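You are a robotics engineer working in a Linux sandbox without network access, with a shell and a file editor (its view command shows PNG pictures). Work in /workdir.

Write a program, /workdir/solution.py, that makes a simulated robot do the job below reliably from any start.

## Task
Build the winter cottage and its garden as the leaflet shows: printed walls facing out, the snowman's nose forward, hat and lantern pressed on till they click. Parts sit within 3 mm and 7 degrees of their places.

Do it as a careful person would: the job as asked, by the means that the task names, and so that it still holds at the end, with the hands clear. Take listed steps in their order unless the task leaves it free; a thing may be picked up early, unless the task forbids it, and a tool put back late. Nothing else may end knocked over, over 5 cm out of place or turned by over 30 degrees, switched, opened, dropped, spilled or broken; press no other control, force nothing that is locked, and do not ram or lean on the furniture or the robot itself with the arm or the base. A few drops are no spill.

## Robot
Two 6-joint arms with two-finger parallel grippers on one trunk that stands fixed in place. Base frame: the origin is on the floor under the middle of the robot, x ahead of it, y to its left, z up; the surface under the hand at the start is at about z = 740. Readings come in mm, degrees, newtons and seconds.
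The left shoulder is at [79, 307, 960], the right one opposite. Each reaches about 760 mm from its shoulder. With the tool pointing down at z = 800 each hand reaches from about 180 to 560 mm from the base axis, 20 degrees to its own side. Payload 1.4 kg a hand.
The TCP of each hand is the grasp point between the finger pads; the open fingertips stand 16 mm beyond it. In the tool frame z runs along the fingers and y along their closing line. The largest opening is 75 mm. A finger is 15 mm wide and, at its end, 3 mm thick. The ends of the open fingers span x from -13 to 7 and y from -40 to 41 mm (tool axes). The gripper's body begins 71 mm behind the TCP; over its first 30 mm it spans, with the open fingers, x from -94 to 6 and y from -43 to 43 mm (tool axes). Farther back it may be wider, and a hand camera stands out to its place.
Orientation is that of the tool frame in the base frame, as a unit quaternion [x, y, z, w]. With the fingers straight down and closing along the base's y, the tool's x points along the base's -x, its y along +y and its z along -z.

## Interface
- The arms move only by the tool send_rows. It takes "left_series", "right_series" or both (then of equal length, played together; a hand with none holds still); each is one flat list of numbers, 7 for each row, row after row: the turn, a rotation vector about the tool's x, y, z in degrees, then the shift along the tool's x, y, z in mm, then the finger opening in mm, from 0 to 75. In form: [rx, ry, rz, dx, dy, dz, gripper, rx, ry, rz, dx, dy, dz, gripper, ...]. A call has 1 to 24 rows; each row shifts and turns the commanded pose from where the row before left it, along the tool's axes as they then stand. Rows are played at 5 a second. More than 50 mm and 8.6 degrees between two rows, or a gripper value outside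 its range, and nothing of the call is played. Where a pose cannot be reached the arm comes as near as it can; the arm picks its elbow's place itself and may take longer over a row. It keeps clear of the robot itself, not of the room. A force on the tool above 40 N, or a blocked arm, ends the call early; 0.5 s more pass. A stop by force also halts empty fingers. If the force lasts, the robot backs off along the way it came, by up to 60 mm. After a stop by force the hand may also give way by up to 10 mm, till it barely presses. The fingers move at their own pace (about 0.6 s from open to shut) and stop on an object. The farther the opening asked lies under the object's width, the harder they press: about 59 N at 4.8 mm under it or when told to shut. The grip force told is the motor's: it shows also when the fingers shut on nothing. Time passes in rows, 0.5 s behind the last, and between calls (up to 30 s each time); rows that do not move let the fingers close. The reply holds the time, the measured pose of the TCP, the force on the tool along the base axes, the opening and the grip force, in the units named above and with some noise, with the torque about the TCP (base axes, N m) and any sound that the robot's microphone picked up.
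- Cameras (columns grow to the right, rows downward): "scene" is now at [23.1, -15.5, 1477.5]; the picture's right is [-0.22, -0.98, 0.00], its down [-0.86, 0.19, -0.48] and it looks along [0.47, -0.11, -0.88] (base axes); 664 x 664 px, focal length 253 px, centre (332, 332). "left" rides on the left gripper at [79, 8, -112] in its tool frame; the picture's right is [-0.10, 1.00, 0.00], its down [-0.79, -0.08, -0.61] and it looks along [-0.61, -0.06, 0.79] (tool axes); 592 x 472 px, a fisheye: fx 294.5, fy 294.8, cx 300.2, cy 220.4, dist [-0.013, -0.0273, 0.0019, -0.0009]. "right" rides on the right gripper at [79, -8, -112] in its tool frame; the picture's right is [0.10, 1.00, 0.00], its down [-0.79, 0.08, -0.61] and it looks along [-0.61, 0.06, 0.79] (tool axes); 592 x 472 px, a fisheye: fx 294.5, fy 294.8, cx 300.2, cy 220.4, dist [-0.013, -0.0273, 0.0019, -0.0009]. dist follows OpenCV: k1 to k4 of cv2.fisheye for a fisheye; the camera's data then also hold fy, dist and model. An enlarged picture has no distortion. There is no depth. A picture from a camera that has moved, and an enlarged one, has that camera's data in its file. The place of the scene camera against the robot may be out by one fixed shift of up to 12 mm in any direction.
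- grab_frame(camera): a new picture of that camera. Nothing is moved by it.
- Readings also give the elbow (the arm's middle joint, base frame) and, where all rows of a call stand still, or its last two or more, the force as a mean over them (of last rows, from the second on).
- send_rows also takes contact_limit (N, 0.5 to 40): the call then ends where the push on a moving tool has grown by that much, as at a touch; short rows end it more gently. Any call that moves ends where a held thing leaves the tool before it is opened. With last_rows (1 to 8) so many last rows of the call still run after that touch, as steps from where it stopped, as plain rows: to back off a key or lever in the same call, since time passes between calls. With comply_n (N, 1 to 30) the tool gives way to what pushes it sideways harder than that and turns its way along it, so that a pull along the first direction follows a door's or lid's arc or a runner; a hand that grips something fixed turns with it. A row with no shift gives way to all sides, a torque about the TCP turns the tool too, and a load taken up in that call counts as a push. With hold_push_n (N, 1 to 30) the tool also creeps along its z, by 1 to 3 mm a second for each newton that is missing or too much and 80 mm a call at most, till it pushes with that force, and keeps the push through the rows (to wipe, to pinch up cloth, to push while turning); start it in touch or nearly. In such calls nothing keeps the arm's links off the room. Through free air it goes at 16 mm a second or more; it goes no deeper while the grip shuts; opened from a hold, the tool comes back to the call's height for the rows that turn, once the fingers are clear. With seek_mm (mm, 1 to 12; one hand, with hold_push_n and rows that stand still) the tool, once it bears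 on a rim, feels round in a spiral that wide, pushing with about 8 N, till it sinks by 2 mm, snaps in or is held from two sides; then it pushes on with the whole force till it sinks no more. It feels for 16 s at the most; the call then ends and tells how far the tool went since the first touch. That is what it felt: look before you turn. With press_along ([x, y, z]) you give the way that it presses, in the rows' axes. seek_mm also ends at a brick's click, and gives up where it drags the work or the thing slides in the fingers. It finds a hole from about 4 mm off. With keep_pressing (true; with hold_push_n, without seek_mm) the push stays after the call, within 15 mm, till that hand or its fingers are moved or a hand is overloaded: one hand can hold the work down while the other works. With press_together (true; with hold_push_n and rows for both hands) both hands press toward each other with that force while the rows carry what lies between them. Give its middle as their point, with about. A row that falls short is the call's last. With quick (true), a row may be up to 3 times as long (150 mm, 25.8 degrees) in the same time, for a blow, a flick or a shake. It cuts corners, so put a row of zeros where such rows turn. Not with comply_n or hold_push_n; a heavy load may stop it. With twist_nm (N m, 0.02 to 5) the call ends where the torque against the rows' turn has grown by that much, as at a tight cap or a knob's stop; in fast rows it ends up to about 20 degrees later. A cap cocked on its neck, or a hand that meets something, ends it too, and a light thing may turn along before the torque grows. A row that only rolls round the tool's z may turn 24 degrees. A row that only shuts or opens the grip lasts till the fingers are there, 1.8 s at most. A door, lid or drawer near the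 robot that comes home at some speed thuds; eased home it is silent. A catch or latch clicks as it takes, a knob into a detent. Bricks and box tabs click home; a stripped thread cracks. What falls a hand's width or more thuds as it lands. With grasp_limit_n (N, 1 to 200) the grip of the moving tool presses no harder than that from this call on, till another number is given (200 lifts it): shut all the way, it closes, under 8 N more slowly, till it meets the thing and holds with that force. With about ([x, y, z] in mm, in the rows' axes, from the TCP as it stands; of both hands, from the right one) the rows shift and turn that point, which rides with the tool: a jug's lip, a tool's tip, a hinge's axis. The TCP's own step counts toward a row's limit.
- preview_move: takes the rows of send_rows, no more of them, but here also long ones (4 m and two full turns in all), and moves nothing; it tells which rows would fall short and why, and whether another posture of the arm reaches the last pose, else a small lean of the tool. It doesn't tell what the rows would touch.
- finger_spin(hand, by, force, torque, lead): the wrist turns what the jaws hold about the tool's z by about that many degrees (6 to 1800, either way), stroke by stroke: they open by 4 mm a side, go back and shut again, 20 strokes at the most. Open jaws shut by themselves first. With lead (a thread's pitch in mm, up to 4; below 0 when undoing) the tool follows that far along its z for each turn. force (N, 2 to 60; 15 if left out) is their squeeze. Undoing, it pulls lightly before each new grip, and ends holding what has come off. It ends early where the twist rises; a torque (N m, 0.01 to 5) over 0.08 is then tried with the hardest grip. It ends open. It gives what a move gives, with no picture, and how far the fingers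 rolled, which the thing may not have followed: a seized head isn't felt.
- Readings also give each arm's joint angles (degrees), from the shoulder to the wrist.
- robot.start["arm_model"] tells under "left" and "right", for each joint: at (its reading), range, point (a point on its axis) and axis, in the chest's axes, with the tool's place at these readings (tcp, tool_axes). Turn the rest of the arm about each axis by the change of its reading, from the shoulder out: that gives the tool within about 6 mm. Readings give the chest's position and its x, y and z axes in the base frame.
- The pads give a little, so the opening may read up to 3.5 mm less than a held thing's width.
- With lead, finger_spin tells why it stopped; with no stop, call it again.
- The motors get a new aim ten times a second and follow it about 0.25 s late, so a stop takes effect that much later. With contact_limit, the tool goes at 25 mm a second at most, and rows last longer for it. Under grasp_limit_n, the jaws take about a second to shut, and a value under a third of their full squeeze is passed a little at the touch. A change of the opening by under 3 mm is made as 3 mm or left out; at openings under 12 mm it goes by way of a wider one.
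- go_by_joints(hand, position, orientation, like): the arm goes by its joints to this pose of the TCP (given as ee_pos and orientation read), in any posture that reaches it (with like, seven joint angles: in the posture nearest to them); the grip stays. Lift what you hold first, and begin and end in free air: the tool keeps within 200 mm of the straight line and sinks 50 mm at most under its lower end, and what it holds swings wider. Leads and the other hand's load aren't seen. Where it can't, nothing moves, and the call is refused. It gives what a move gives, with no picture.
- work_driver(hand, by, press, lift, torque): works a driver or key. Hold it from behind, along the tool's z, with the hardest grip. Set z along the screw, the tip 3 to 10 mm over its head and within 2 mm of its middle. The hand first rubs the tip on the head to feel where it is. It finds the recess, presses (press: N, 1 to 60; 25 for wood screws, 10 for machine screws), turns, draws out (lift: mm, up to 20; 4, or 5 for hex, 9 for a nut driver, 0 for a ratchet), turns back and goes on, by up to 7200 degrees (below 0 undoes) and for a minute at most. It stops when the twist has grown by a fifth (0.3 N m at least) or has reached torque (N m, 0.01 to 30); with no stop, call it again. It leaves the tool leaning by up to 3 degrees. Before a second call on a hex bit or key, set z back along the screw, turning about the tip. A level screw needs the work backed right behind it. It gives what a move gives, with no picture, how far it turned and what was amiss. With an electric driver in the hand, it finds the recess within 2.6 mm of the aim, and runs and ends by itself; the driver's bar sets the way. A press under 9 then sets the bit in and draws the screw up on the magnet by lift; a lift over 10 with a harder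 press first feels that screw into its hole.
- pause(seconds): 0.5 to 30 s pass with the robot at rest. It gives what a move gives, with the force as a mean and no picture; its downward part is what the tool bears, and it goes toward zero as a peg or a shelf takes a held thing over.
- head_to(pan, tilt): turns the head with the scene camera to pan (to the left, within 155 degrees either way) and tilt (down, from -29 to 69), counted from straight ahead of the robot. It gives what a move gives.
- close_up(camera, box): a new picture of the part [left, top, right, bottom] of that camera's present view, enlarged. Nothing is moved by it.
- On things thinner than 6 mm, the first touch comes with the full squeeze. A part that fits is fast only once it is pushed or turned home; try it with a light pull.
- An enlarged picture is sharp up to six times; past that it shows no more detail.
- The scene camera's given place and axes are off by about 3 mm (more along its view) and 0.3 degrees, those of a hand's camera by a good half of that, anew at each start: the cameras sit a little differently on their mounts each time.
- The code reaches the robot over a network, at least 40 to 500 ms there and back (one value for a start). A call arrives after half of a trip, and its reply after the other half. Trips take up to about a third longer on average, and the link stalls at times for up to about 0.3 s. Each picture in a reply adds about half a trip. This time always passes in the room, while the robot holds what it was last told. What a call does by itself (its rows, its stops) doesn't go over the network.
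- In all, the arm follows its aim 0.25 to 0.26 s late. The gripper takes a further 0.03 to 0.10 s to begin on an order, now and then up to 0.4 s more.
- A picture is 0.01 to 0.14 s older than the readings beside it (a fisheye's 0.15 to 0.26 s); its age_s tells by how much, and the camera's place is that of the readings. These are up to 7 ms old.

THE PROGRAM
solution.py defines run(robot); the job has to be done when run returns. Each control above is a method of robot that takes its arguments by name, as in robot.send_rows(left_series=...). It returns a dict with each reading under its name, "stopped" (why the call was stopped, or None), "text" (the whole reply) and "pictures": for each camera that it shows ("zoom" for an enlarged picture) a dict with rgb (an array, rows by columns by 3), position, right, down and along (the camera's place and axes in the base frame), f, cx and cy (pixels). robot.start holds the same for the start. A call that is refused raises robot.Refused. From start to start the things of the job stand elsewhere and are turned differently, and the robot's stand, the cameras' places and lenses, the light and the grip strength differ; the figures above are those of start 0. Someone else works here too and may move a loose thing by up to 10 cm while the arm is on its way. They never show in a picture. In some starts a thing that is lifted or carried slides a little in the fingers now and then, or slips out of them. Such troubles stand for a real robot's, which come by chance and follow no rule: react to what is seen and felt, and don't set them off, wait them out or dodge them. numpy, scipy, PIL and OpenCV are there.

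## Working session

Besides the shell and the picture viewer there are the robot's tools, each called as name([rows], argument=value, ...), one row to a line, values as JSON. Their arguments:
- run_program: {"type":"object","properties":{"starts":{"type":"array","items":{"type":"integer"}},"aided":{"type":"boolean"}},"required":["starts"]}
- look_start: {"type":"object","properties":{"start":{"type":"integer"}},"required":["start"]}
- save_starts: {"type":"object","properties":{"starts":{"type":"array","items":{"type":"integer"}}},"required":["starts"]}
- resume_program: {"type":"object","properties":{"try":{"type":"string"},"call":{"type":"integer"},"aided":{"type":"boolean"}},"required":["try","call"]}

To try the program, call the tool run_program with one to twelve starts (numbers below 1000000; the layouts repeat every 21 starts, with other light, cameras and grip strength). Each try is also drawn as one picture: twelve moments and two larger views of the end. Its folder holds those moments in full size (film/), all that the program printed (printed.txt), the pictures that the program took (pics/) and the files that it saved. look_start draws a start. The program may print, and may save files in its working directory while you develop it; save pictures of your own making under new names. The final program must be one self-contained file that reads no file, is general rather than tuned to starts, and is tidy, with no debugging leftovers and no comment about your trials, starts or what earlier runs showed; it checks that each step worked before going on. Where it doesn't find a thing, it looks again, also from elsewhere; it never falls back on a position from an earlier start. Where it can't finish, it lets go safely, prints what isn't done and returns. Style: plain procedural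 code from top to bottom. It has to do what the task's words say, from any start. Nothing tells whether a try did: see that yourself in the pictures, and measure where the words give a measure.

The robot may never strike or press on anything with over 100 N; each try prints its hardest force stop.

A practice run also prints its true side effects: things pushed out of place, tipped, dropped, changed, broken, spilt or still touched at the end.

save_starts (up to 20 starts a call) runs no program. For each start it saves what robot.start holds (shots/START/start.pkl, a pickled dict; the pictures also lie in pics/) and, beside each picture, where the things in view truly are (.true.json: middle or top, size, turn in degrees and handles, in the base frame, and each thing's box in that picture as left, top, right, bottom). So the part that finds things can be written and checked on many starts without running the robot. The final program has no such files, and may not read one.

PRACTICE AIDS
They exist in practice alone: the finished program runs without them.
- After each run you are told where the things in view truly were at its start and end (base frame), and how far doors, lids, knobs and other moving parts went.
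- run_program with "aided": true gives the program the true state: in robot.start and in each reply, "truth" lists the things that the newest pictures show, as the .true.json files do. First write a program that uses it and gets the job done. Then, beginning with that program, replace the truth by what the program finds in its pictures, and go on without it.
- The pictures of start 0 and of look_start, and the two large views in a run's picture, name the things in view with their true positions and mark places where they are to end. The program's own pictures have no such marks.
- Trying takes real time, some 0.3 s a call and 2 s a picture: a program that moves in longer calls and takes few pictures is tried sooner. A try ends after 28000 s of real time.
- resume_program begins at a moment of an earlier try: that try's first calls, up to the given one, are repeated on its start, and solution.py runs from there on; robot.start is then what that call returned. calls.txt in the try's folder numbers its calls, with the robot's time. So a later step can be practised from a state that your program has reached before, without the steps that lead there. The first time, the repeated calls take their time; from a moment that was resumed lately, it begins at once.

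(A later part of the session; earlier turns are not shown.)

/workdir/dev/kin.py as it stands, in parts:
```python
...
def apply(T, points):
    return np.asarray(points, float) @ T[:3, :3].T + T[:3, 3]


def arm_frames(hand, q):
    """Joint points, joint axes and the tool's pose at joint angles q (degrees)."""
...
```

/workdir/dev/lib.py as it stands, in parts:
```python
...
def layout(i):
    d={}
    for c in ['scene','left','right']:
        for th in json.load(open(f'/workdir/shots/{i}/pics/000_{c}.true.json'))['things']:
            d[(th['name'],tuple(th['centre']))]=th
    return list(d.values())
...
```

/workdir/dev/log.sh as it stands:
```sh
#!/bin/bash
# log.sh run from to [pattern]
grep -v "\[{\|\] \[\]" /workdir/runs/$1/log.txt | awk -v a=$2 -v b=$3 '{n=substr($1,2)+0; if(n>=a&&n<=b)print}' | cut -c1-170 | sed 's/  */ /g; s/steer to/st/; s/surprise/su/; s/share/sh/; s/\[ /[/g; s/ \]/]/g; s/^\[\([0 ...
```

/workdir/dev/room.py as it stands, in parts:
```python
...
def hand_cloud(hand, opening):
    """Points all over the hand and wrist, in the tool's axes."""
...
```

```bash
cd /workdir/dev; cat vis.py shapes.py
```

```text
# ---------------------------------------------------------------- pictures

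def make_view(picture):
    """A picture with its camera: T holds the camera's right, down, along and place."""
    axes = np.array([picture["right"], picture["down"], picture["along"]], float).T
    rgb = np.asarray(picture["rgb"], np.float32)
    return {"T": pose(Rotation.from_matrix(axes).as_matrix(), picture["position"]), "rgb": rgb, "f": picture["f"],
            "fy": picture.get("fy", picture["f"]), "cx": picture["cx"], "cy": picture["cy"],
            "dist": picture["dist"] if picture.get("model") == "fisheye" else None}


def project(view, points):
    x, y, z = np.moveaxis(apply(inv(view["T"]), points), -1, 0)
    if view["dist"] is None:
        scale = 1 / np.maximum(z, 1.0)
    else:
        r = np.maximum(np.hypot(x, y), 1e-9)
        t = np.minimum(np.arctan2(r, z), 1.5)
        k = view["dist"]
        scale = t * (1 + t * t * (k[0] + t * t * (k[1] + t * t * (k[2] + t * t * k[3])))) / r
    return np.stack([view["cx"] + view["f"] * x * scale, view["cy"] + view["fy"] * y * scale], -1) - PIXEL_CENTRE


def in_picture(view, uv, margin=3):
    height, width = view["rgb"].shape[:2]
    ok = (uv[..., 0] > margin) & (uv[..., 0] < width - 1 - margin) & (uv[..., 1] > margin)
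    ok &= uv[..., 1] < height - 1 - margin
    if view["dist"] is not None:
        ok &= np.hypot(uv[..., 0] - view["cx"], uv[..., 1] - view["cy"]) < 285
    return ok


def sample(image, uv):
    uv = np.asarray(uv, np.float32)
    return cv2.remap(image, uv[..., 0], uv[..., 1], cv2.INTER_LINEAR, borderMode=cv2.BORDER_REPLICATE)


def shifted(T, pivot, twist):
    """The pose T, shifted by twist[:3] and turned by twist[3:] about the pivot."""
    R = rot(twist[3:])
    return pose(R, pivot + twist[:3] - R @ pivot) @ T


def spread(shift, degrees, R=np.eye(3)):
    """Covariance of a pose that is unsure by these mm and degrees along the axes R."""
    cov = np.zeros((6, 6))
    cov[:3, :3] = R @ np.diag(np.broadcast_to(shift, 3) ** 2.0) @ R.T
    cov[3:, 3:] = R @ np.diag(np.radians(np.broadcast_to(degrees, 3)) ** 2) @ R.T
    return cov


def picture_edges(view, marks, pivot):
    """Where the edge points fall in the picture, their normals, and how they move with a twist about the pivot."""
    uv = project(view, marks[:, :3])
    flow = np.stack([project(view, marks[:, :3] + 0.1 * e) - uv for e in np.eye(3)], 2) * 10
    tangent = np.einsum("nij,nj->ni", flow, marks[:, 3:6])
    length = np.linalg.norm(tangent, axis=1)
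    scale = np.linalg.norm(flow, axis=(1, 2)) / np.sqrt(2)
    normal = np.stack([-tangent[:, 1], tangent[:, 0]], 1) / np.maximum(length, 1e-9)[:, None]
    side = np.sign(np.einsum("ni,nij,nj->n", normal, flow, marks[:, 6:]))
    normal[side < 0] *= -1
    motion = np.concatenate([flow, np.cross((marks[:, :3] - pivot)[:, None, :], flow)], 2)
    ok = in_picture(view, uv) & (length > 0.25 * scale)
    return {"uv": uv[ok], "normal": normal[ok], "signed": side[ok] != 0, "motion": motion[ok], "scale": scale[ok]}


def edge_maps(rgb, shrink):
    """Edge strength (0 to 1) across 8 directions, then of a rise in brightness along 16."""
    tone = np.log(cv2.GaussianBlur(rgb, (0, 0), 0.7) + 30)
    tone = cv2.resize(tone, None, fx=1 / shrink, fy=1 / shrink, interpolation=cv2.INTER_AREA)
    tone = cv2.transform(tone, 2.2 * np.eye(3) - 0.4)
    gx, gy = (cv2.Sobel(tone, cv2.CV_32F, *d, scale=0.25) for d in ((1, 0), (0, 1)))
    xx, xy, yy, lx, ly = (cv2.transform(a, np.full((1, 3), 1 / 3)) for a in (gx * gx, gx * gy, gy * gy, gx, gy))
    maps = []
    for k in range(24):
        c, s = float(np.cos(k * np.pi / 8)), float(np.sin(k * np.pi / 8))
        along = np.sqrt(np.abs(s * s * xx - 2 * c * s * xy + c * c * yy))
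        if k < 8:
            e = np.maximum(np.sqrt(np.abs(c * c * xx + 2 * c * s * xy + s * s * yy)) - along, 0)
        else:
            e = np.maximum(-c * lx - s * ly - along, 0)
        maps.append(cv2.GaussianBlur(e * e / (e * e + (0.1 if k < 8 else 0.25) ** 2), (0, 0), 0.8))
    return np.array(maps)


def coarse_search(views, edges, cov):
    """The twist within the covariance that lays most edge points on edges of the pictures."""
    rng = np.random.default_rng(0)
    sizes, axes = np.linalg.eigh(cov)
    root = axes * np.sqrt(sizes.clip(0))
    parts = []
    for view, e in zip(views, edges):
        if len(e["uv"]) < 5:
            continue
        keep = rng.permutation(len(e["uv"]))[:220]
        k = np.round(np.arctan2(e["normal"][keep, 1], e["normal"][keep, 0]) * 8 / np.pi).astype(int)
        motion = (e["motion"][keep] @ root).astype(np.float32)
        reach = np.sqrt((motion ** 2).sum((1, 2)).mean())
        low = np.maximum(e["uv"].min(0) - 3 * reach - 16, 0).astype(int)
        high = (e["uv"].max(0) + 3 * reach + 16).astype(int)
        parts.append((view["rgb"][low[1]:high[1], low[0]:high[0]], (e["uv"][keep] - low).astype(np.float32), motion,
                      np.where(e["signed"][keep], 8 + k % 16, k % 8), reach, {}))
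    if not parts:
        return np.zeros(6)
    width, best = 1.0, np.zeros((1, 6))
    for count in (2500, 900, 600, 500, 400):
        tries = best[rng.integers(len(best), size=count)] + width * rng.standard_normal((count, 6))
        tries[:len(best)] = best
        score = -0.006 * (tries ** 2).sum(1)
        for rgb, uv, motion, channel, reach, maps in parts:
            least = np.log2(max(rgb.shape) / 450)
            shrink = int(2 ** np.clip(np.round(max(least, np.log2(reach * width / 3.5 + 1e-6))), 0, 3))
            if shrink not in maps:
                maps[shrink] = edge_maps(rgb, shrink)
            at = (uv[:, :, None] + motion @ tries.T.astype(np.float32) + 0.5) / shrink
            u = np.clip(at[:, 0].astype(int), 0, maps[shrink].shape[2] - 1)
            v = np.clip(at[:, 1].astype(int), 0, maps[shrink].shape[1] - 1)
            score += maps[shrink][channel[:, None], v, u].sum(0) / sum(len(p[1]) for p in parts)
        best = tries[np.argsort(-score)[:max(4, count // 80)]]
        width *= 0.42
    return root @ best[0]


def nearest_edges(view, e, reach):
    """For each edge point, the distance along its normal to the best edge within reach, and that edge's strength."""
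    steps = np.arange(-np.ceil(reach) - 1.5, np.ceil(reach) + 1.6, 0.5)
    along = e["normal"][:, ::-1] * [1, -1]
    line = e["uv"][:, None] + steps[None, :, None] * e["normal"][:, None]
    profile = sum(sample(view["rgb"], line + t * along[:, None]) for t in (-1, 0, 1)) / 3
    profile = gaussian_filter1d(profile, 1.2, axis=1, mode="nearest")
    rise = (profile[:, 2:] - profile[:, :-2]) / (profile.mean(1, keepdims=True) + 30)
    strength = np.where(e["signed"][:, None], np.maximum(rise.mean(2), 0), np.sqrt(rise.mean(2) ** 2 + 5 * rise.var(2)))
    steps = steps[1:-1]
    peak = (strength[:, 1:-1] >= strength[:, :-2]) & (strength[:, 1:-1] > strength[:, 2:])
    worth = peak * strength[:, 1:-1] / (strength[:, 1:-1] + 0.06) * np.exp(-0.5 * (steps[1:-1] / (0.8 * reach)) ** 2)
    k = worth.argmax(1) + 1
    a, b, c = (strength[np.arange(len(k)), k + d] for d in (-1, 0, 1))
    offset = steps[k] + 0.25 * (a - c) / np.minimum(a - 2 * b + c, -1e-9)
    return np.clip(offset, -reach - 1, reach + 1), np.where(worth.max(1) > 0, b, 0)


def fit(views, find_marks, T, pivot, cov, search=True):
    """Fits edges to pictures, starting at pose T with the covariance cov about the pivot.

    find_marks(view, T) gives the visible edge points. Returns the pose, its covariance and the share of points on edges.
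    """
    pivot = np.asarray(pivot, float)
    twist = np.zeros(6)
    if search:
        edges = [picture_edges(view, find_marks(view, T), pivot) for view in views]
        twist = coarse_search(views, edges, cov)
    prior = np.linalg.inv(cov + 1e-12 * np.eye(6))
    for reach in (4, 3, 2.5, 2, 2):
        now = shifted(T, pivot, twist)
        rows, offsets, weights, units = [np.zeros((0, 6))], [[]], [[]], [[]]
        for view in views:
            e = picture_edges(view, find_marks(view, now), pivot + twist[:3])
            if len(e["uv"]) < 5:
                continue
            unit = max(1.0, 0.22 * np.median(e["scale"]))
            offset, strength = nearest_edges(view, e, reach * unit)
            rows.append(np.einsum("ni,nij->nj", e["normal"], e["motion"]) / unit)
            offsets.append(offset / unit)
            weights.append(strength ** 2 / (strength ** 2 + np.where(e["signed"], 0.05, 0.02) ** 2))
            units.append(np.full(len(offset), min(1.0, 150 / len(offset))))
        rows, offsets, weights, units = np.vstack(rows), np.hstack(offsets), np.hstack(weights), np.hstack(units)
        step = np.zeros(6)
        for _ in range(4):
            left = offsets - rows @ step
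            w = units * weights / (1 + (left / (0.25 * reach)) ** 2) ** 2
            info = rows.T @ (w[:, None] * rows) + prior
            step = np.linalg.solve(info, rows.T @ (w * offsets) - prior @ twist)
        twist = twist + step
    share = float(np.mean(weights * (np.abs(offsets - rows @ step) < 1.0))) if len(rows) else 0.0
    return {"T": shifted(T, pivot, twist), "cov": np.linalg.inv(info), "share": share, "count": len(rows),
            "twist": twist, "surprise": float(np.sqrt(twist @ prior @ twist))}


def mosaic(views):
    """Joins enlarged pictures, taken from one place, into one view."""
    f = max(view["f"] for view in views)
    spans = np.array([(np.array([[0, 0], view["rgb"].shape[1::-1]]) - (view["cx"], view["cy"])) * f / view["f"]
                      for view in views])
    low = np.floor(spans[:, 0].min(0))
    size = tuple(int(n) for n in spans[:, 1].max(0) - low)
    rgb = np.zeros(size[::-1] + (3,), np.float32)
    for view, span in zip(views, spans):
        k = f / view["f"]
        shift = span[0] - low + (k - 1) * PIXEL_CENTRE
        cv2.warpAffine(view["rgb"], np.array([[k, 0, shift[0]], [0, k, shift[1]]]), size, rgb, cv2.INTER_LINEAR,
                       cv2.BORDER_TRANSPARENT)
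    return {"T": views[0]["T"], "rgb": rgb, "f": f, "fy": f, "cx": -low[0], "cy": -low[1], "dist": None}


# ---------------------------------------------------------------- the kit

SLOTS = {"door": (0, 0.5, 0), "back": (0, 69.5, 180), "left": (-38.5, 35, -90), "right": (38.5, 35, 90),
         "front left": (-68, -76, 0), "front right": (68, -76, 0),
         "far left": (-117, -34, -90), "far right": (117, -34, 90)}
HOLES = {"green tree": (-94, 56), "teal tree": (94, 56), "gold tree": (-78, -16), "lamp post": (-38, -38),
         "snowman body": (70, -34)}
GATE = [(-23, -76), (23, -76)]
RECESS = (0, 35)
RACK_SLOTS = [(x, y) for x in (-52, 52) for y in (-60, -20, 20, 60)]
HOLDER_HOLES = [(-60, 55), (0, 55), (60, 55), (-60, -5), (0, -5)]
HOLDER_POSTS = [(-60, -59), (0, -59)]


def paint(form, material, x0, x1, y0, y1, z0, z1):
    inside = ((form["skin"][:, :3] >= (x0, y0, z0)) & (form["skin"][:, :3] <= (x1, y1, z1))).all(1)
    form["materials"] = np.where(inside, material, form["materials"])


def base_shape():
    marks = [loop_marks(rectangle(0, 0, 260, 180, 0), 6, 1), circle_marks(18.7, 0, RECESS, 3, -1)]
    for x, y, angle in SLOTS.values():
        marks.append(loop_marks(rectangle(x, y, *((3.6, 41) if angle % 180 else (41, 3.6)), 0), 3, -1))
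    marks += [circle_marks(9.5, 0, hole, 2.5, -1) for hole in HOLES.values()]
    marks += [loop_marks(rectangle(x, y, 13, 13, 0), 2.5, -1) for x, y in GATE]
    form = shape([(box(-130, 130, -90, 90, -18, 0), "")], marks, step=7)
    paint(form, "snow", -129, 129, -89, 89, -1, 1)
    paint(form, "", -45, 45, -82, 75, -1, 1)
    for x, y in HOLES.values():
        paint(form, "", x - 11, x + 11, y - 11, y + 11, -1, 1)
        paint(form, "hole", x - 6, x + 6, y - 6, y + 6, -1, 1)
    return form


def rack_shape():
    marks = [loop_marks(rectangle(0, 0, 190, 160, 0), 6)]
    return shape([(box(-95, 95, -80, 80, -16, 0), "")], marks, step=7)


def holder_shape():
    marks = [loop_marks(rectangle(0, 0, 170, 160, 0), 6)] + [circle_marks(9.5, 0, c, 2.5, -1) for c in HOLDER_HOLES]
    return shape([(box(-85, 85, -80, 80, -12, 0), "")], marks, step=7)


def leaflet_shape():
    sheet = rectangle(0, 148.5, 420, 297, 0)
    corners = apply(pose(turn("x", 60)), sheet)
    marks = loop_marks(sheet, 8, 1) @ np.kron(np.eye(3), turn("x", 60).T)
    return whole([solid(np.vstack([corners, corners * (1, 0, 0) + (0, 190, 0)]))], [marks], [], None, [])


def upright(outline, y):
    return [(x, y, z) for x, z in outline]


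def flat_shape(outlines, edge, material, prints=()):
    """A part of 3 mm board with a tab: convex outlines, the outer edge, and printed fields on the face toward -y."""
    tab = [(-20, 0), (-20, -10), (20, -10), (20, 0)]
    pieces = [(np.array(upright(o, -1.5) + upright(o, 1.5), float), material) for o in list(outlines) + [tab]]
    marks = [loop_marks(upright(edge + tab, y)) for y in (-1.5, 1.5)]
    marks += [line_marks((x, -1.5, z), (x, 1.5, z), 1.0, trim=0.3) for x, z in edge + tab[1:3]]
    for _, x0, x1, z0, z1 in prints:
        marks.append(loop_marks(upright([(x0, z0), (x1, z0), (x1, z1), (x0, z1)], -1.5)))
    form = shape(pieces, marks)
    if prints:
        paint(form, "blue", -39, 39, -2, -1.4, 1, 97)
    for colour, x0, x1, z0, z1 in prints:
        paint(form, "", x0 - 2, x1 + 2, -2, -1.4, z0 - 2, z1 + 2)
        paint(form, colour, x0 + 3, x1 - 3, -2, -1.4, z0 + 3, z1 - 3)
    return form


def wall_shape(outline, prints):
    return flat_shape([outline], outline, "", prints)


def fence_shape():
    pickets = [[(x + 4, 0), (x + 4, 26.5), (x, 30.5), (x - 4, 26.5), (x - 4, 0)] for x in range(30, -31, -12)]
    rails = [[(-34, z0), (34, z0), (34, z1), (-34, z1)] for z0, z1 in ((0, 7), (16, 21))]
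    edge = [(34, 0)]
    for picket in pickets:
        edge += [(picket[0][0], 21)] + picket[1:4] + [(picket[4][0], 21)]
    return flat_shape(pickets + rails, edge + [(-34, 0)], "white")


def roof_shape():
    pieces, marks = [(box(-9, 9, -9, 9, 44, 75), "")], []
    for s in (-1, 1):
        section = [(0, 53.1), (51 * s, 2.1), (48.9 * s, 0), (0, 48.9)]
        pieces.append((np.array(upright(section, -46) + upright(section, 46)), "purple"))
        marks += [line_marks((x, -46, z), (x, 46, z)) for x, z in section[1:3]]
        marks += [line_marks(*upright(ends, y)) for y in (-46, 46) for ends in (section[:2], section[2:])]
        marks += [line_marks((9 * s, y, 45), (9 * s, y, 75)) for y in (-9, 9)]
    form = shape(pieces, marks + [loop_marks(rectangle(0, 0, 18, 18, 75))], step=4)
    paint(form, "", -16, 16, -47, 47, 0, 76)
    paint(form, "white", -7, 7, -45, -10, 46, 54)
    paint(form, "white", -7, 7, 10, 45, 46, 54)
    form["materials"][form["skin"][:, 5] < 0.3] = ""
    return form


def ball(r, centre, z0, z1, height=None):
    """Profile of a ball between two heights."""
    a = np.linspace(*np.arcsin(np.clip((np.array([z0, z1]) - centre) / (height or r), -0.995, 0.995)), 8)
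    return list(zip(r * np.cos(a), centre + (height or r) * np.sin(a)))


def tube(r, z0, z1):
    return [(r, z0), (r, z1)]


def tree_shape(colour, radius, height):
    cone = [(radius - 1.2, 17), (radius - 0.2, 22), (5.4, height - 11), (0.5, height)]
    return turned_shape([(tube(9, 0, 13), ""), (tube(5, 13, 17), ""), (cone, colour)],
                        [(9, 0), (9, 13), (radius - 1.2, 17)], step=2.5)


def head_shape():
    nose = apply(pose(turn("x", 90), (0, 0, 8.3)), np.vstack([ring(2.2, 10.5, 8), ring(0.5, 17, 8)]))
    marks = [line_marks((2.1 * s, -11, 8.3), (0.5 * s, -17, 8.3), 0.5) for s in (-1, 1)]
    form = turned_shape([(ball(11, 8.5, 0, 17), "white")], [(7, 17), (2.4, 17)], [(nose, "orange")], marks, 1.0)
    paint(form, "", -3.5, 3.5, -3.5, 3.5, -1, 18)
    for x in (-4.2, 4.2):
        paint(form, "black", x - 0.7, x + 0.7, -12, -5, 11.4, 12.8)
    paint(form, "black", -1.6, 1.6, -1.6, 1.6, -1, 18)
    return form


def gate_post_shape():
    marks = [loop_marks(rectangle(0, 0, 12, 12, z), 1.5) for z in (0, 44)]
    marks += [line_marks((x, y, 0), (x, y, 44)) for x in (-6, 6) for y in (-6, 6)]
    return turned_shape([(ball(4.5, 48, 44, 52.5), "white")], [], [(box(-6, 6, -6, 6, 0, 44), "red")], marks)


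def kit_shapes():
    gable = [(40, 0), (40, 58), (0, 98), (-40, 58), (-40, 0)]
    side = [(32.5, 0), (32.5, 56.5), (-32.5, 56.5), (-32.5, 0)]
    return {
        "base": base_shape(), "rack": rack_shape(), "holder": holder_shape(), "leaflet": leaflet_shape(),
        "door gable": wall_shape(gable, [("red", -13.5, 13.5, 0.5, 45)]),
        "window gable": wall_shape(gable, [("yellow", -31, -7, 17, 45), ("yellow", 7, 31, 17, 45)]),
        "side wall": wall_shape(side, [("yellow", -14.5, 14.5, 16, 44)]),
        "fence": fence_shape(), "roof": roof_shape(), "gate post": gate_post_shape(), "snowman head": head_shape(),
        "green tree": tree_shape("green", 16, 97), "teal tree": tree_shape("teal", 14, 79),
        "gold tree": tree_shape("gold", 12, 61),
        "tea light": turned_shape([(tube(18, 0, 17), "white"), ([(2, 17), (4, 24), (3, 30), (0.5, 36)], "orange")],
                                  [(18, 0), (18, 17)]),
        "snowman body": turned_shape([(tube(9, 0, 13), "white"), (ball(14.3, 25.5, 13, 37), "white"),
                                      (tube(9.6, 37, 39.5), "red"), (tube(2, 39.5, 63.5), "")],
                                     [(9, 0), (9.6, 37), (9.6, 39.5), (2, 63.5)]),
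        "lamp post": turned_shape([(tube(9, 0, 13), "black"), ([(5.2, 13), (5.2, 25), (3.3, 30)], "black"),
                                   (tube(3.3, 30, 62), "black"), (tube(4.7, 62, 64.5), "black"),
                                   (tube(2, 64.5, 70), "black")], [(9, 0), (9, 13), (4.7, 62), (4.7, 64.5), (2, 70)]),
        "hat": turned_shape([(tube(10.5, 0, 1.6), "black"), ([(6.6, 1.6), (7, 13.5)], "black")],
                            [(10.5, 0), (10.5, 1.6), (7, 13.5)], step=1.5),
        "lantern": turned_shape([(tube(7, 0, 9), "yellow"), ([(7, 9), (7.8, 14)], "yellow"),
                                 ([(8.8, 14), (8.8, 15), (1.5, 21)], "black")], [(7, 0), (3, 0), (7.8, 14), (8.8, 14)], step=1.5)}


def finger_corners(sign, opening):
    tip = [(16, -3, 3), (-4, -22, 6), (-30, -46, 13)]
    root = [(-30, -46, 13), (-52, -94, 23), (-70, -94, 23)]
    return [np.array([(x, sign * (opening / 2 + y), z) for z, back, thick in rows for x in (back, 7)
                      for y in (0, thick)], float) for rows in (tip, root)]


def hand_shape(hand, opening):
    y = 8 * SIDE[hand]
    pieces = finger_corners(-1, opening) + finger_corners(1, opening)
    pieces += [box(-94, 6, -43, 43, -88, -66), np.vstack([ring(30, z, 8, (-44, 0)) for z in (-145, -88)]),
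               box(-20, 72, y - 8, y + 8, -128, -117)]
    return whole([solid(corners) for corners in pieces], [], [], None, [])
```

```bash
cd /workdir/dev; cat find.py survey.py; ./log.sh 019_start2 135 262 | cut -c1-150 | head -90
```

```text
# ---------------------------------------------------------------- finding things by their colours

COLOURS = {  # log of red and of blue over green, and of brightness, against the table's wood; then their spreads
    "black": (-0.12, 0.23, -1.15, 0.09, 0.13, 0.6), "blue": (-0.4, 0.39, -0.45, 0.12, 0.11, 0.45),
    "gold": (0.04, -0.35, -0.29, 0.06, 0.11, 0.35), "green": (-0.38, -0.03, -0.72, 0.11, 0.11, 0.45),
    "hole": (-0.06, 0.12, -0.8, 0.12, 0.16, 0.5), "orange": (0.35, -0.45, -0.2, 0.2, 0.2, 0.45),
    "purple": (0.35, 0.71, -0.53, 0.12, 0.15, 0.45),
    "red": (0.75, 0.2, -0.8, 0.22, 0.2, 0.6), "snow": (-0.18, 0.29, 0.62, 0.06, 0.07, 0.18),
    "teal": (-0.64, 0.24, -0.47, 0.14, 0.1, 0.45), "white": (-0.12, 0.2, 0.15, 0.08, 0.09, 0.55),
    "wood": (0, 0, -0.1, 0.06, 0.07, 0.4), "yellow": (0.07, -0.62, -0.2, 0.09, 0.2, 0.55)}
AREA = (150, 780, -580, 440)


def grid(x0, x1, y0, y1, step, z=0.0):
    x, y = np.meshgrid(np.arange(x0, x1 + 0.01, step), np.arange(y0, y1 + 0.01, step), indexing="ij")
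    return np.stack([x, y, np.full(x.shape, float(z))], -1)


def wood_colour(view):
    uv = project(view, grid(220, 700, -480, 260, 5, TABLE))
    rgb = sample(view["rgb"], uv)[in_picture(view, uv)]
    wood = (rgb[:, 0] > 1.25 * rgb[:, 2]) & (rgb[:, 1] > 1.1 * rgb[:, 2]) & (rgb[:, 0] > rgb[:, 1]) & (rgb[:, 1] > 40)
    return np.median(rgb[wood], 0) if wood.sum() > 10 else np.array([148.0, 120, 88])


def likeness(view, points, materials):
    """How much the picture looks like the material at each point (0 to 1); points has two leading axes."""
    if "wood" not in view:
        view["wood"] = wood_colour(view)
    uv = project(view, points)
    tone = np.log((sample(view["rgb"], uv) + 10) / (view["wood"] + 10))
    hue = np.stack([tone[..., 0] - tone[..., 1], tone[..., 2] - tone[..., 1], tone.mean(-1)], -1)
    colour = np.array([COLOURS[m] for m in materials])
    return in_picture(view, uv) / (1 + (((hue - colour[:, :3]) / colour[:, 3:]) ** 2).sum(-1) ** 2 / 16)


def colour_match(view, form, T, screens=(), shifts=np.zeros((1, 3))):
    """For each shift of the pose: how far the shape shows its colours, and how far they end at its outline."""
    rng = np.random.default_rng(0)
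    eye = view["T"][:3, 3]
    local = apply(inv(T), eye)
    way = local - form["skin"][:, :3]
    way /= np.linalg.norm(way, axis=1, keepdims=True)
    facing = (way * form["skin"][:, 3:]).sum(1)
    picked = np.nonzero((form["materials"] != "") & (facing > rng.uniform(0.1, 0.9, len(facing))))[0]
    picked = np.hstack([rng.permutation(picked[form["materials"][picked] == material])[:200]
                        for material in np.unique(form["materials"])])
    picked = picked[~hidden(form["solids"], local, form["skin"][picked, :3], -0.4)]
    inner, way, materials = form["skin"][picked, :3], way[picked], form["materials"][picked]
    aside = np.cross(way, rng.standard_normal(way.shape))
    rim = 2.5 + 0.06 * form["radius"]
    outer = inner + 2 * rim * aside / np.linalg.norm(aside, axis=1, keepdims=True)
    beside = ~hidden(form["solids"], local, outer - 300 * way, 0.5 * rim)
    inner, outer = apply(T, inner), apply(T, outer)
    seen = ~covered(screens, eye, inner) & in_picture(view, project(view, inner))
    if seen.sum() < max(6, 0.3 * len(seen)):
        return np.zeros(len(shifts))
    beside = rng.permutation(np.nonzero(beside & seen & ~covered(screens, eye, outer))[0])[:70]
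    score, total = 0, 0
    for material in np.unique(materials[seen]):
        own = np.nonzero(seen & (materials == material))[0]
        weight = len(own) ** 0.3
        score = score + weight * likeness(view, inner[own[:60]] + shifts[:, None], [material]).mean(1)
        total += weight
    spill = likeness(view, outer[beside] + shifts[:, None], materials[beside]).mean(1) if len(beside) else 0.3
    return score / total * (1 - spill) * (0.6 + 0.4 * seen.mean())


def colour_spots(view, material, size, height, screens, count):
    """The places where a blob of this material and size shows best. height(points) is its level, or 0 to skip."""
    step = max(2.0, size / 5)
    points = grid(*AREA, step)
    points[..., 2] = height(points)
    image = np.where(points[..., 2] > 0, likeness(view, points, [material]), 0).astype(np.float32)
    image = cv2.GaussianBlur(image, (0, 0), 0.3 * size / step) - 0.6 * cv2.GaussianBlur(image, (0, 0), size / step)
    peak = (image >= cv2.dilate(image, np.ones((2 * int(0.5 * size / step) + 1,) * 2))) & (image > 0.04)
    spots = points[peak][np.argsort(-image[peak])[:300]]
    return spots[~covered(screens, view["T"][:3, 3], spots)][:count]


def match_near(view, form, poses, reach, screens):
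    """The best of these poses, each shifted by up to reach mm: (score, pose)."""
    shifts = grid(-reach, reach, -reach, reach, reach / 3).reshape(-1, 3)
    found = []
    for T in poses:
        scores = colour_match(view, form, T, screens, shifts)
        found.append((scores.max(), pose(None, shifts[scores.argmax()]) @ T))
    return max(found, key=lambda entry: entry[0])


def onto_spot(view, form, material, T, spot):
    """The pose T, shifted level till its patches of this material lie in the line of sight to the spot."""
    rows = form["skin"][form["materials"] == material]
    ray = spot - view["T"][:3, 3]
    weights = np.maximum(-rows[:, 3:] @ T[:3, :3].T @ ray, 1e-3)
    middle = apply(T, np.average(rows[:, :3], 0, weights))
    return pose(None, spot + ray * (middle[2] - spot[2]) / ray[2] - middle) @ T


def fit_shape(views, form, T, cov, screens=(), search=True):
    return fit(views, lambda view, now: visible_marks(form, now, view["T"][:3, 3], screens), T,
               apply(T, form["centre"]), cov, search)


def heading(T):
    return np.degrees(np.arctan2(T[1, 0], T[0, 0]))


def find_board(view, form, material, size, anchor, z, yaws):
    """Finds a board, with what stands in it, by a blob of a material that lies at the anchor."""
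    found = [(0.0, None)]
    for spot in colour_spots(view, material, size, lambda _: z + anchor[2], (), 5):
        poses = [pose(turn("z", yaw), spot) @ pose(None, -np.array(anchor, float)) for yaw in yaws]
        score, T = match_near(view, form, poses, 0.5 * size, ())
        found.append(match_near(view, form, [T @ pose(turn("z", a)) for a in (-6, -3, 0, 3, 6)], 0.15 * size, ()))
    return max(found, key=lambda entry: entry[0])


# ---------------------------------------------------------------- what stands where

BOARDS = {"base": 18, "rack": 16, "holder": 12}
HOLDER_DEPTH = 7
RESTS = {  # the telling colour, the size of its blob, and the ways a part may rest: its turn about x and about y
    "tea light": ("white", 36, [(0, 0), (0, 90), (0, 135)]),
    "roof": ("purple", 90, [(0, 0), (90, 0), (0, 135)]),
    "green tree": ("green", 34, [(0, 0), (0, 99)]), "teal tree": ("teal", 30, [(0, 0), (0, 99)]),
    "gold tree": ("gold", 24, [(0, 0), (0, 102)]),
    "snowman body": ("red", 14, [(0, 0), (0, 77)]), "lamp post": ("black", 18, [(0, 0), (0, 92)]),
    "lantern": ("yellow", 14, [(0, 83), (0, 0)]),
    "snowman head": ("white", 22, [(0, 0), (0, 180), (0, 90), (-90, 0)]),
    "hat": ("black", 18, [(0, 0), (0, 180), (0, 106)]),
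    "gate post": ("red", 20, [(0, 90), (0, 0)]), "fence": ("white", 40, [(90, 0), (-90, 0)]),
    "side wall": ("blue", 55, [(-90, 0)]), "door gable": ("blue", 70, [(-90, 0)]),
    "window gable": ("blue", 70, [(-90, 0)])}
ROUND = ("tea light", "green tree", "teal tree", "gold tree", "snowman body", "lamp post", "lantern", "hat")


def add_thing(cell, name, kind, T, on=None):
    cell["things"][name] = {"kind": kind, "form": cell["forms"][kind], "T": T, "on": on, "done": False}


def standing(cell, but=()):
    """The things whose place is known and that no hand holds."""
    return {name: thing for name, thing in cell["things"].items()
            if name not in but and thing["T"] is not None and thing["on"] not in SIDE}


def screens_of(cell, but=(), margin=1.0):
    return [(thing["form"], thing["T"], -0.2 if name in BOARDS else margin)
            for name, thing in standing(cell, but).items()]


def ground(cell, points):
    """The height of the table or board under each point."""
    z = np.full(np.shape(points)[:-1], TABLE)
    for name, thing in standing(cell).items():
        if name in BOARDS:
            local = np.abs(apply(inv(thing["T"]), points)[..., :2])
            z = np.where((local < thing["form"]["corners"].max(0)[:2]).all(-1), thing["T"][2, 3], z)
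    return z


def at_rest(form, R, z):
    return pose(R, (0, 0, z - (form["corners"] @ R[2]).min()))


def on_table(cell, view, spot, size, screens):
    """Whether a spot lies on the base or amid this table's wood, rather than on the leaflet or at a neighbour's."""
    if ground(cell, spot) > TABLE:
        return True
    around = ring(min(0.6 * size + 12, 50), spot[2], 36, spot[:2])
    around = around[~covered(screens, view["T"][:3, 3], around) & in_picture(view, project(view, around))]
    return size > 50 or len(around) > 8 and np.mean(likeness(view, around[None], ["wood"]) > 0.3) > 0.5


def find_part(cell, view, name, screens=()):
    """Looks for a part all over a view: (score, pose, what it stands in)."""
    thing = cell["things"][name]
    form, (material, size, rests) = thing["form"], RESTS[thing["kind"]]
    screens = list(screens) + screens_of(cell, [name], 2.0)
    turns = [turn("x", a) @ turn("y", b) for a, b in rests]
    patch = form["skin"][form["materials"] == material, :3].mean(0)
    level = apply(at_rest(form, turns[0], 0), patch)[2]
    snow = TABLE + BOARDS["base"] if material == "white" else np.inf
    spots = colour_spots(view, material, size, lambda p: (ground(cell, p) + level) * (ground(cell, p) < snow), screens, 30)
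    reach = max(size, form["radius"])
    found = []
    for spot in [spot for spot in spots if on_table(cell, view, spot, size, screens)][:4]:
        for R in turns:
            yaws = [0] if thing["kind"] in ROUND and abs(R[2, 2]) > 0.99 else range(0, 360, 20)
            start = at_rest(form, R, spot[2] - level)
            poses = [onto_spot(view, form, material, pose(turn("z", yaw)) @ start, spot) for yaw in yaws]
            score, T = match_near(view, form, poses, 0.25 * reach, screens)
            poses = [shifted(T, apply(T, form["centre"]), np.radians([0, 0, 0, 0, 0, a])) for a in (0, -7, 7)]
            score, T = match_near(view, form, poses[:len(yaws)], 0.08 * reach, screens)
            T[2, 3] += ground(cell, apply(T, form["centre"])) + level - spot[2]
            found.append((score, T, None, 1.0 if R is turns[0] else 0.75))
    if thing["kind"] in HOLES:
        for x, y in HOLDER_HOLES:
            T = cell["things"]["holder"]["T"] @ pose(None, (x, y, -HOLDER_DEPTH))
            found.append(match_near(view, form, [T], 1.5, screens) + ("holder", 1.2))
    judged = [(0.0, None, None)]
    for score, T, on, habit in sorted(found, key=lambda entry: -entry[0] * entry[3])[:5]:
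        if score > max(0.15, judged[0][0]):
            tilt = 0.2 if abs(T[2, 2]) > 0.99 else 2
            edges = fit_shape([view], form, T, spread((1.5, 1.5, 0.3), (tilt, tilt, 6)), screens)
            score = colour_match(view, form, edges["T"], screens)[0] * (0.2 + edges["share"]) * habit
            judged = sorted(judged + [(score, edges["T"], on)], key=lambda entry: -entry[0])
    return judged[0]


def find_base(cell, view):
    form = cell["forms"]["base"]
    score, T = find_board(view, form, "snow", 150, (0, 0, 0), TABLE + BOARDS["base"], range(0, 360, 10))
    if T is None:
        return None
    fits = [fit_shape([view], form, T @ pose(turn("z", a)), spread(8, (0.3, 0.3, 3))) for a in (0, 180)]
    best = fit_shape([view], form, max(fits, key=lambda f: f["share"])["T"], spread(8, (0.3, 0.3, 1)), search=False)
    return best["T"] if best["share"] > 0.5 else None


def find_rack(cell, view):
    """Finds the rack, and tells the walls in it apart by their prints."""
    forms = cell["forms"]
    kinds = ["side wall", "side wall", "door gable", "window gable"] + ["fence"] * 4
    slots = [pose(None, (x, y, 0)) for x, y in RACK_SLOTS]
    filled = joined([(forms["rack"], np.eye(4))] + [(forms[kind], T) for kind, T in zip(kinds, slots)])
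    score, T = find_board(view, filled, "blue", 100, (-52, 10, 35), TABLE + BOARDS["rack"], range(-140, -39, 10))
    if T is None:
        return
    T = fit_shape([view], filled, T, spread((5, 5, 0.3), (0.2, 0.2, 2)))["T"]
    add_thing(cell, "rack", "rack", T)
    for i, slot in enumerate(slots):
        if i < 4:
            screens = screens_of(cell)
            kinds[i] = max(WALLS, key=lambda kind: colour_match(view, forms[kind], T @ slot, screens)[0]
                           + 0.25 * (kind == kinds[i]))
        number = " %d" % kinds[:i + 1].count(kinds[i]) if kinds[i] in ("side wall", "fence") else ""
        add_thing(cell, kinds[i] + number, kinds[i], T @ slot, "rack")


WALLS = ("side wall", "door gable", "window gable")


def find_holder(cell, view):
    forms = cell["forms"]
    holes = [pose(None, (x, y, -HOLDER_DEPTH)) for x, y in HOLDER_POSTS]
    filled = joined([(forms["holder"], np.eye(4))] + [(forms["gate post"], T) for T in holes])
    anchor = HOLDER_POSTS[0] + (18,)
    score, T = find_board(view, filled, "red", 20, anchor, TABLE + BOARDS["holder"], range(-170, -9, 8))
    if T is not None:
        T = fit_shape([view], filled, T, spread((2, 2, 0.3), (0.2, 0.2, 2.5)))["T"]
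        add_thing(cell, "holder", "holder", T)
        for i, hole in enumerate(holes):
            add_thing(cell, "gate post %d" % (i + 1), "gate post", T @ hole, "holder")


def find_leaflet(cell, view):
    form, screens = cell["forms"]["leaflet"], screens_of(cell)
    back = apply(cell["things"]["base"]["T"], cell["forms"]["base"]["corners"])[:, 0].max()
    fits = [fit_shape([view], form, pose(turn("z", -93), (back + x, y, TABLE)), spread((25, 30, 0.5), (0.5, 0.5, 6)), screens)
            for x in (50, 120) for y in (-160, -90, -20, 50)]
    T = max(fits, key=lambda found: found["share"])["T"]
    add_thing(cell, "leaflet", "leaflet", fit_shape([view], form, T, spread((8, 8, 0.5), (0.5, 0.5, 2)), screens)["T"])
135 CHECKPOINT snowman head cpu 14
135 plan snowman head left goal 4.6 [59. 48. 90. 19. 70. -39.]
140 near snowman head 0.43 [0. -9. 0.]
141 fit snowman head sh 0.55 n 99 col 0.60 su 2.1 d [-1.7 -1.9 1.7] [-0.3 0. -2.6]
142 inch 6.26 [-1.8 1.2 5.9 0. -0. -0.]
143 inch 6.15 [-1.9 0.6 5.8 0. -0. -0.] asked [0. 0.75 0. -0.84 0. -0.74] got [-0.1 0.07 -0.1 0.01 0. -0.1]
144 inch 5.84 [-1.3 0.5 5.7 0. 0. -0.] asked [0. 0.75 0. -0.84 0.41 -0.37] got [-0.11 0.17 -0.3 0.22 0.19 -0.1]
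145 inch 5.83 [-1.5 0.6 5.6 0. 0.1 0.] asked [0. 0.75 0. -0.84 0.39 0.] got [-0.02 0.02 -0.01 -0.02 0.01 0.2]
146 inch 5.52 [-0.9 0.7 5.4 0.1 0. 0.] asked [0. 0.75 0. -0.84 0.39 0.] got [-0.02 0.12 -0.21 0.19 0.11 -0.]
147 inch 5.45 [0.2 1.1 5.3 0.1 -0. -0.] asked [0. 0.75 0. -0.84 0. -0.73] got [0.14 0.02 -0.07 0.12 -0.11 -0.09]
148 inch 5.78 [0.2 1.2 5.6 0.2 0.1 0.1] asked [0. 0.75 0. -0.84 0. 0.73] got [-0.07 0.3 -0.73 0.76 -0.01 0.5]
150 gripped snowman head 0.0 19.0
152 plan snowman head left goal 4.6 [60. 50. 86. 22. 69. -41.]
154 near snowman head 0.63 [6. 6. 0.]
155 fit snowman head sh 0.55 n 97 col 0.63 su 0.8 d [0.3 -0.1 0.8] [-0.1 0. 1.9]
156 inch 4.78 [-0.2 0.3 4.8 -0. 0. -0.] asked [0. 0.75 0. -0.84 0. 0.74] got [-1.31 -1.42 3.1 -2.88 -0.31 0.]
157 inch 4.91 [-0. -0.2 4.9 -0. 0. -0.1] asked [0. 0.75 -0.35 0. 0. -0.73] got [0.11 0.12 -0.25 0.22 0.12 -0.2]
158 inch 4.86 [-0.9 -0.5 4.7 0. 0. -0.1] asked [0. 0.75 -0.35 0. 0. -0.37] got [0.11 0.25 -0.54 0.68 -0.02 -0.2]
159 inch 4.70 [-0.9 -0.4 4.6 0. 0.1 -0.1] asked [0. 0.75 -0.35 0. 0.39 0.] got [0.02 0.11 -0.22 0.19 0.18 0.1]
160 inch 4.88 [-1.2 -0.8 4.7 0.1 0.1 0.] asked [0. 0.5 0. -0.42 0.39 0.37] got [0.05 0.12 -0.28 0.21 0.11 0.7]
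161 inch 4.88 [-0.5 -1. 4.7 0.1 0.1 -0.] asked [0. 0.75 -0.35 0. 0.39 -0.73] got [-0.01 0.36 -0.83 0.88 0.01 -0.2]
162 inch 5.32 [-0.8 -1.2 5.1 0.2 0.2 0.1] asked [0. 0.75 -0.35 0. 0.39 0.73] got [0.01 0.23 -0.61 0.57 0.1 0.7]
164 gripped snowman head 0.0 7.2
166 plan snowman head left goal 4.6 [59. 49. 87. 21. 69. -40.]
168 near snowman head 0.37 [9. 9. 0.]
169 fit snowman head sh 0.45 n 97 col 0.62 su 2.5 d [2.2 2.7 -1.8] [0.3 0. -0.9]
170 inch 6.51 [2. -0.9 6.1 -0.1 -0.1 -0.] asked [0. 0.5 0. 0. 0.39 -1.1] got [-2.71 -1.3 2.83 -1.57 -1.4 -4.2]
171 inch 5.96 [2. -0.5 5.6 -0. -0.1 -0.1] asked [0. 0.75 0. 0. -0.39 -0.74] got [0.15 0.09 -0.09 0.22 -0.02 -0.39]
172 inch 5.90 [1. -1.2 5.7 -0. -0. -0.] asked [0. 0.75 0. -0.42 -0.39 0.73] got [0.06 0.04 -0.06 -0.06 -0.09 0.39]
173 inch 6.12 [0.5 -1.5 5.9 -0. 0.1 0.1] asked [0. 0.75 0. -0.42 0. 0.74] got [0.01 0.16 -0.39 0.32 0. 1.]
174 inch 5.96 [1.3 -1.2 5.7 0. 0.1 0.] asked [0. 0.75 0. 0. 0. -1.1] got [-0.05 0.22 -0.44 0.55 0.01 -0.4]
175 inch 6.22 [0.5 -2. 5.9 0.1 0.1 0.2] asked [0. 0.75 0. -0.42 0. 1.1] got [0.05 0.22 -0.5 0.39 -0.02 0.6]
176 inch 6.14 [1.1 -1.9 5.7 0.1 0.1 0.1] asked [0. 0.75 0. 0. 0. -1.1] got [-0.01 0.07 -0.14 0.18 0.01 -0.4]
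178 gripped snowman head 0.0 23.5
180 plan snowman head left goal 4.7 [56. 49. 88. 22. 68. -44.]
182 near snowman head 0.32 [9. 3. 0.]
183 fit snowman head sh 0.41 n 99 col 0.57 su 4.2 d [6.2 2.6 -1.3] [0.3 -0.1 -1.9]
184 inch 7.51 [-0.6 -0.5 7.5 -0. -0. -0.] asked [0. 0.75 0. 0. 0. -0.37] got [-2.29 0.76 -1.68 2.2 -1.2 -4.9]
185 inch 7.62 [-1. -0.9 7.5 -0. 0.1 0.1] asked [0. 1. 0. -0.84 0.41 0.73] got [0.1 0.01 0.04 -0.22 0.2 0.5]
186 inch 7.60 [-0.9 -1.3 7.4 -0. 0.1 0.2] asked [0. 1. 0. -0.84 0.39 0.37] got [0.02 0.09 -0.14 -0.06 0.09 0.71]
187 inch 7.67 [-0.7 -1.4 7.5 0. 0.1 0.2] asked [0. 1. -0.35 0. 0.39 -0.73] got [-0. 0.27 -0.62 0.65 0.04 -0.01]
188 inch 7.12 [0.1 -0.8 7.1 0. 0.1 0.1] asked [0. 0.75 0.35 -0.84 0.39 -0.73] got [-0.06 0. 0.08 -0.02 0.09 -0.1]
189 inch 7.26 [0.1 -1. 7.2 0.1 0.1 0.1] asked [0. 1. -0.35 0. 0. -0.74] got [0.12 0.27 -0.67 0.74 -0.11 -0.09]
190 inch 7.35 [-0.5 -1.3 7.2 0.1 0.1 0.] asked [0. 1. -0.35 0. 0. -0.74] got [0.09 0.09 -0.21 0.3 -0.01 -0.4]
192 gripped snowman head 0.0 43.4
194 NO PLAN snowman head
194 RESULT snowman head False
195 CHECKPOINT hat cpu 15
195 plan hat right goal 1.6 [39. 22. 144. 27. 98. -30.]
200 near hat 0.65 [-3. -3. 0.]
201 fit hat sh 0.76 n 127 col 0.65 su 1.3 d [-1. 0.5 0.5] [-0. -0.1 -0.]
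202 inch 39.55 [4.7 -3.5 39.1 -0. 0. -0.6] asked [0. 0.5 0. 0.42 0. 0.75] got [-13.31 -44.41 67.02 -1.46 31.53 21.1]
203 inch 62.74 [-2.8 -16.5 60.4 -0.2 0.3 -1.] asked [0. 4.75 5.6 -13.44 -2.14 -1.49] got [-3.16 -4.19 -0.83 7.38 -0.24 -0.29]
204 inch 65.77 [-5.8 -12.1 64.4 0.5 0.5 -1.4] asked [0. 5.75 7.7 -20.58 -4.29 -1.48] got [-2.82 -3.25 0.46 0.8 -3.89 -1.3]
205 inch 65.57 [-6.6 -10. 64.4 1.1 0.4 -1.6] asked [0. 6.75 8.75 -22.26 -2.73 -2.22] got [-2.19 -2.81 1.35 -0.88 -2.41 -1.31]
206 inch 70.70 [-8.4 -9.2 69.6 1.5 0.5 -1.7] asked [0. 6.75 9.45 -22.68 -2.34 -2.22] got [-1.72 -2.91 0.44 1.21 -1.97 -1.7]
207 inch 74.12 [-9.5 -10.1 72.8 1.9 0.5 -1.7] asked [0. 6.75 10.85 -24.36 -1.95 -2.59] got [-1.82 -2.63 0.74 0.66 -1.57 -2.21]
208 inch 76.00 [-9.8 -9.2 74.8 2.2 0.3 -1.6] asked [0. 7. 11.55 -25.62 -1.95 -2.59] got [-1.15 -2.68 0.94 0.01 -1.37 -1.58]
210 gripped hat 0.4 0.1
212 plan hat right goal 1.6 [39. 21. 145. 27. 98. -30.]
214 near hat 0.63 [-3. 0. 0.]
215 fit hat sh 0.88 n 132 col 0.61 su 0.6 d [-0.2 0.7 -0.1] [0.1 -0. -0.]
217 inch 97.98 [7.9 36.2 90.7 1.6 0.8 -2.5] asked [0. 7. 12.6 -26.46 -1.95 -2.96] got [8.36 11. -12.98 5.4 -0.96 13.49]
218 inch 105.47 [-6.7 26.9 101.7 2.2 1.6 -3.6] asked [0. 10. 15.05 -22.26 7.21 -4.08] got [-7.35 -2.48 0.99 4.3 -5.65 -1.79]
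219 inch 106.30 [-8.1 29.1 101.7 3.2 1.8 -4.5] asked [0. 9.75 15.4 -27.3 7.8 -4.81] got [-5.87 -2.22 2.12 -1.34 -5.54 -1.22]
220 inch 106.42 [-7.8 30.9 101.3 4.1 1.7 -5.4] asked [0. 9.25 15.4 -27.72 8.97 -5.18] got [-5.18 -2.29 2.38 -1.83 -4.41 -0.09]
221 inch 105.22 [-8.4 33.7 99. 4.8 1.6 -6.2] asked [0. 8.75 15.05 -27.72 9.75 -5.18] got [-3.72 -2.7 3.09 -2.81 -3.29 2.02]
222 inch 129.24 [-0.7 41.7 122. 5.6 1.6 -7.4] asked [0. 8.25 14.7 -27.3 10.53 -5.92] got [-4.7 -2.91 -2.18 3.79 -5.28 2.6]
223 inch 160.52 [9.6 48.2 152.4 6.4 2.2 -8.9] asked [0. 9.25 17.85 -29.4 13.26 -7.03] got [-5.87 0.38 -4.63 6.43 -6.34 2.39]
225 gripped hat 0.0 45.9
227 plan hat right goal 2.0 [41. 26. 141. 31. 100. -28.]
229 near hat 0.53 [3. 6. 0.]
230 fit hat sh 0.90 n 131 col 0.64 su 1.2 d [-1.4 -1.2 -0.1] [0. 0.1 0.]
233 inch 280.80 [127.7 166.3 186.1 9.1 3.7 -12.7] asked [0. 10.5 21.35 -31.92 16.77 -8.14] got [11.91 19.88 -14.72 -29.74 -19.52 45.9]
235 inch 335.01 [259.2 24.8 208.9 14.2 5.6 -23.5] asked [0. -19.25 19.25 41.58 68.83 -27.76] got [-26.63 5.72 30.33 -92.42 4.09 91.2]
237 inch 333.71 [261.6 16.1 204.6 14. 5.6 -23.9] asked [0. -22.25 77.35 -16.38 37.05 0.] got [-1.18 -0.06 -0.2 2.02 0.41 0.1]
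238 inch 341.95 [265.2 11.2 213.7 14.3 5.5 -23.6] asked [0. -22.75 75.95 -15.54 35.49 -0.75] got [-0.9 -0.42 -1.27 0.1 -1.22 -0.2]
239 inch 345.17 [264.8 8.5 219.4 14.5 5.6 -23.4] asked [0. -23.25 78.4 -15.96 35.1 -0.37] got [-0.69 -0.33 -0.33 -0.41 -1.19 0.3]
240 inch 339.06 [258.8 14.3 216.8 13.7 6.3 -23.4] asked [0. -23.25 79.8 -16.38 35.1 0.74] got [-0.03 0.1 -0.93 3.8 -3.48 -0.3]
241 inch 324.86 [252.6 15.2 201.8 12.6 6.6 -23.9] asked [0. -24.25 79.1 -14.7 37.44 1.86] got [-0.5 -0.58 -0.96 9.7 -1.33 -4.1]
243 gripped hat 0.0 11.1
245 plan hat right goal 1.6 [40. 22. 144. 27. 97. -30.]
248 near hat 0.76 [-3. -3. 0.]
249 fit hat sh 0.72 n 115 col 0.76 su 1.2 d [1.6 0.1 0.6] [-0. -0. -0.]
251 STOPPED stopped in row 3 (right hand): the arm was blocked (forearm on something outside); the commanded pose is now the measured one
252 inch 230.59 [200.9 49.4 97.8 -1.5 -16.2 23.2] asked [0. -27.5 73.5 -8.4 38.22 0.] got [2. 38.02 -29.01 85.42 -24.88 -41.6]
253 STOPPED stopped in row 7 (right hand): the arm was blocked (forearm on something outside); the commanded pose is now the measured one
254 inch 203.26 [164.9 62.3 97.4 5.8 15.6 -21.7] asked [0. 37.75 38.85 -6.3 -44.07 -2.97] got [1.56 -0.17 9.49 -20.31 -6.05 -10.6]
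255 STOPPED stopped in row 5 (right hand): the force on the tool passed its limit at 40 N (the readings are from after the stop); the commanded pose i
256 inch 194.16 [151. 69.2 97.3 8.8 13.1 -19.5] asked [0. 48. 21.7 -28.14 -44.07 -15.91] got [0.87 -0.32 -1.72 5.6 0.08 -25.2]
```

```bash
cd /workdir; ls runs/019_start2 | head -20; ls runs/019_start2/film; sed -n 196,206p runs/019_start2/calls.txt | cut -c1-260; cat > /tmp/a1.py <<'E'
exec(open('/workdir/dev/lib.py').read())
for hand,q in (('right',[39,22,144,27,98,-30]),('left',[59,48,90,19,70,-39])):
    P,A,T=arm_frames(hand,np.array(q,float))
    print(P.round(), T.round(2))
    c=apply(T,hand_cloud(hand,30)); print(c.min(0),c.max(0), c[c[:,0].argmin()])
for t in layout(2): print(t['name'],t['centre'],t.get('size'))
E
python3 /tmp/a1.py
```

```text
calls.txt
cp_135.pkl
cp_195.pkl
cp_309.pkl
cp_39.pkl
cp_60.pkl
cp_80.pkl
film
film.png
fit_0042_snowman_body.jpg
fit_0048_held_snowman_body.jpg
fit_0059_snowman_body.jpg
fit_0063_lamp_post.jpg
fit_0070_held_lamp_post.jpg
fit_0079_lamp_post.jpg
fit_0083_lantern.jpg
fit_0091_held_lantern.jpg
fit_0091_lamp_post.jpg
fit_0102_held_lantern.jpg
fit_0102_lamp_post.jpg
00_0s.png
01_24s.png
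02_52s.png
03_78s.png
04_109s.png
05_136s.png
06_181s.png
07_225s.png
08_281s.png
09_352s.png
10_438s.png
11_507s.png
196 316.6 s send_rows
197 320.3 s send_rows
198 323.9 s send_rows
199 326.6 s send_rows
200 326.7 s grab_frame
201 326.9 s close_up
202 328.1 s send_rows
203 329.1 s send_rows
204 330.6 s send_rows
205 332.0 s send_rows
206 333.4 s send_rows
[[  60. -300.  919.]
 [  76. -287.  960.]
 [ 152. -225. 1205.]
 [ 244. -151.  982.]
 [ 231. -162.  909.]
 [ 231. -162.  909.]] [[  -0.33   -0.94   -0.09  201.94]
 [  -0.91    0.34   -0.25 -242.88]
 [   0.26   -0.     -0.96  760.56]
 [   0.      0.      0.      1.  ]]
[ 165.2  -322.49  744.24] [ 281.07 -114.05  957.84] [ 165.2  -217.18  825.61]
[[  60.  300.  919.]
 [  70.  283.  960.]
 [ 171.  115. 1137.]
 [ 279.  -64.  995.]
 [ 294.  -89.  927.]
 [ 294.  -89.  927.]] [[   0.18    0.98   -0.1   284.33]
 [   0.85   -0.21   -0.49 -133.26]
 [  -0.5     0.     -0.86  760.68]
 [   0.      0.      0.      1.  ]]
[ 232.06 -195.19  743.31] [343.38  26.22 981.16] [ 232.06 -171.35  864.89]
snowy garden base [436.0, -49.0, 749.0] [260.0, 180.0, 18.0]
door gable [456.0, 260.0, 800.0] [80.0, 3.0, 108.0]
window gable [495.0, 262.0, 800.0] [80.0, 3.0, 108.0]
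side wall [376.0, 255.0, 780.0] [65.0, 3.0, 66.0]
side wall [416.0, 258.0, 780.0] [65.0, 3.0, 66.0]
picket fence [382.0, 151.0, 767.0] [68.0, 3.0, 40.0]
picket fence [422.0, 154.0, 767.0] [68.0, 3.0, 40.0]
picket fence [462.0, 156.0, 767.0] [68.0, 3.0, 40.0]
picket fence [502.0, 159.0, 767.0] [68.0, 3.0, 40.0]
cottage roof [259.0, 193.0, 778.0] [102.0, 92.0, 75.0]
battery tea light [248.0, 28.0, 758.0] [36.0, 36.0, 36.0]
green paper tree [291.0, -320.0, 788.0] [32.0, 32.0, 97.0]
teal paper tree [304.0, -235.0, 779.0] [28.0, 28.0, 79.0]
snowman body [309.0, -401.0, 772.0] [29.0, 29.0, 64.0]
snowman head [280.0, -138.0, 749.0] [22.0, 28.0, 17.0]
lamp post [508.0, -304.0, 780.0] [18.0, 18.0, 70.0]
```

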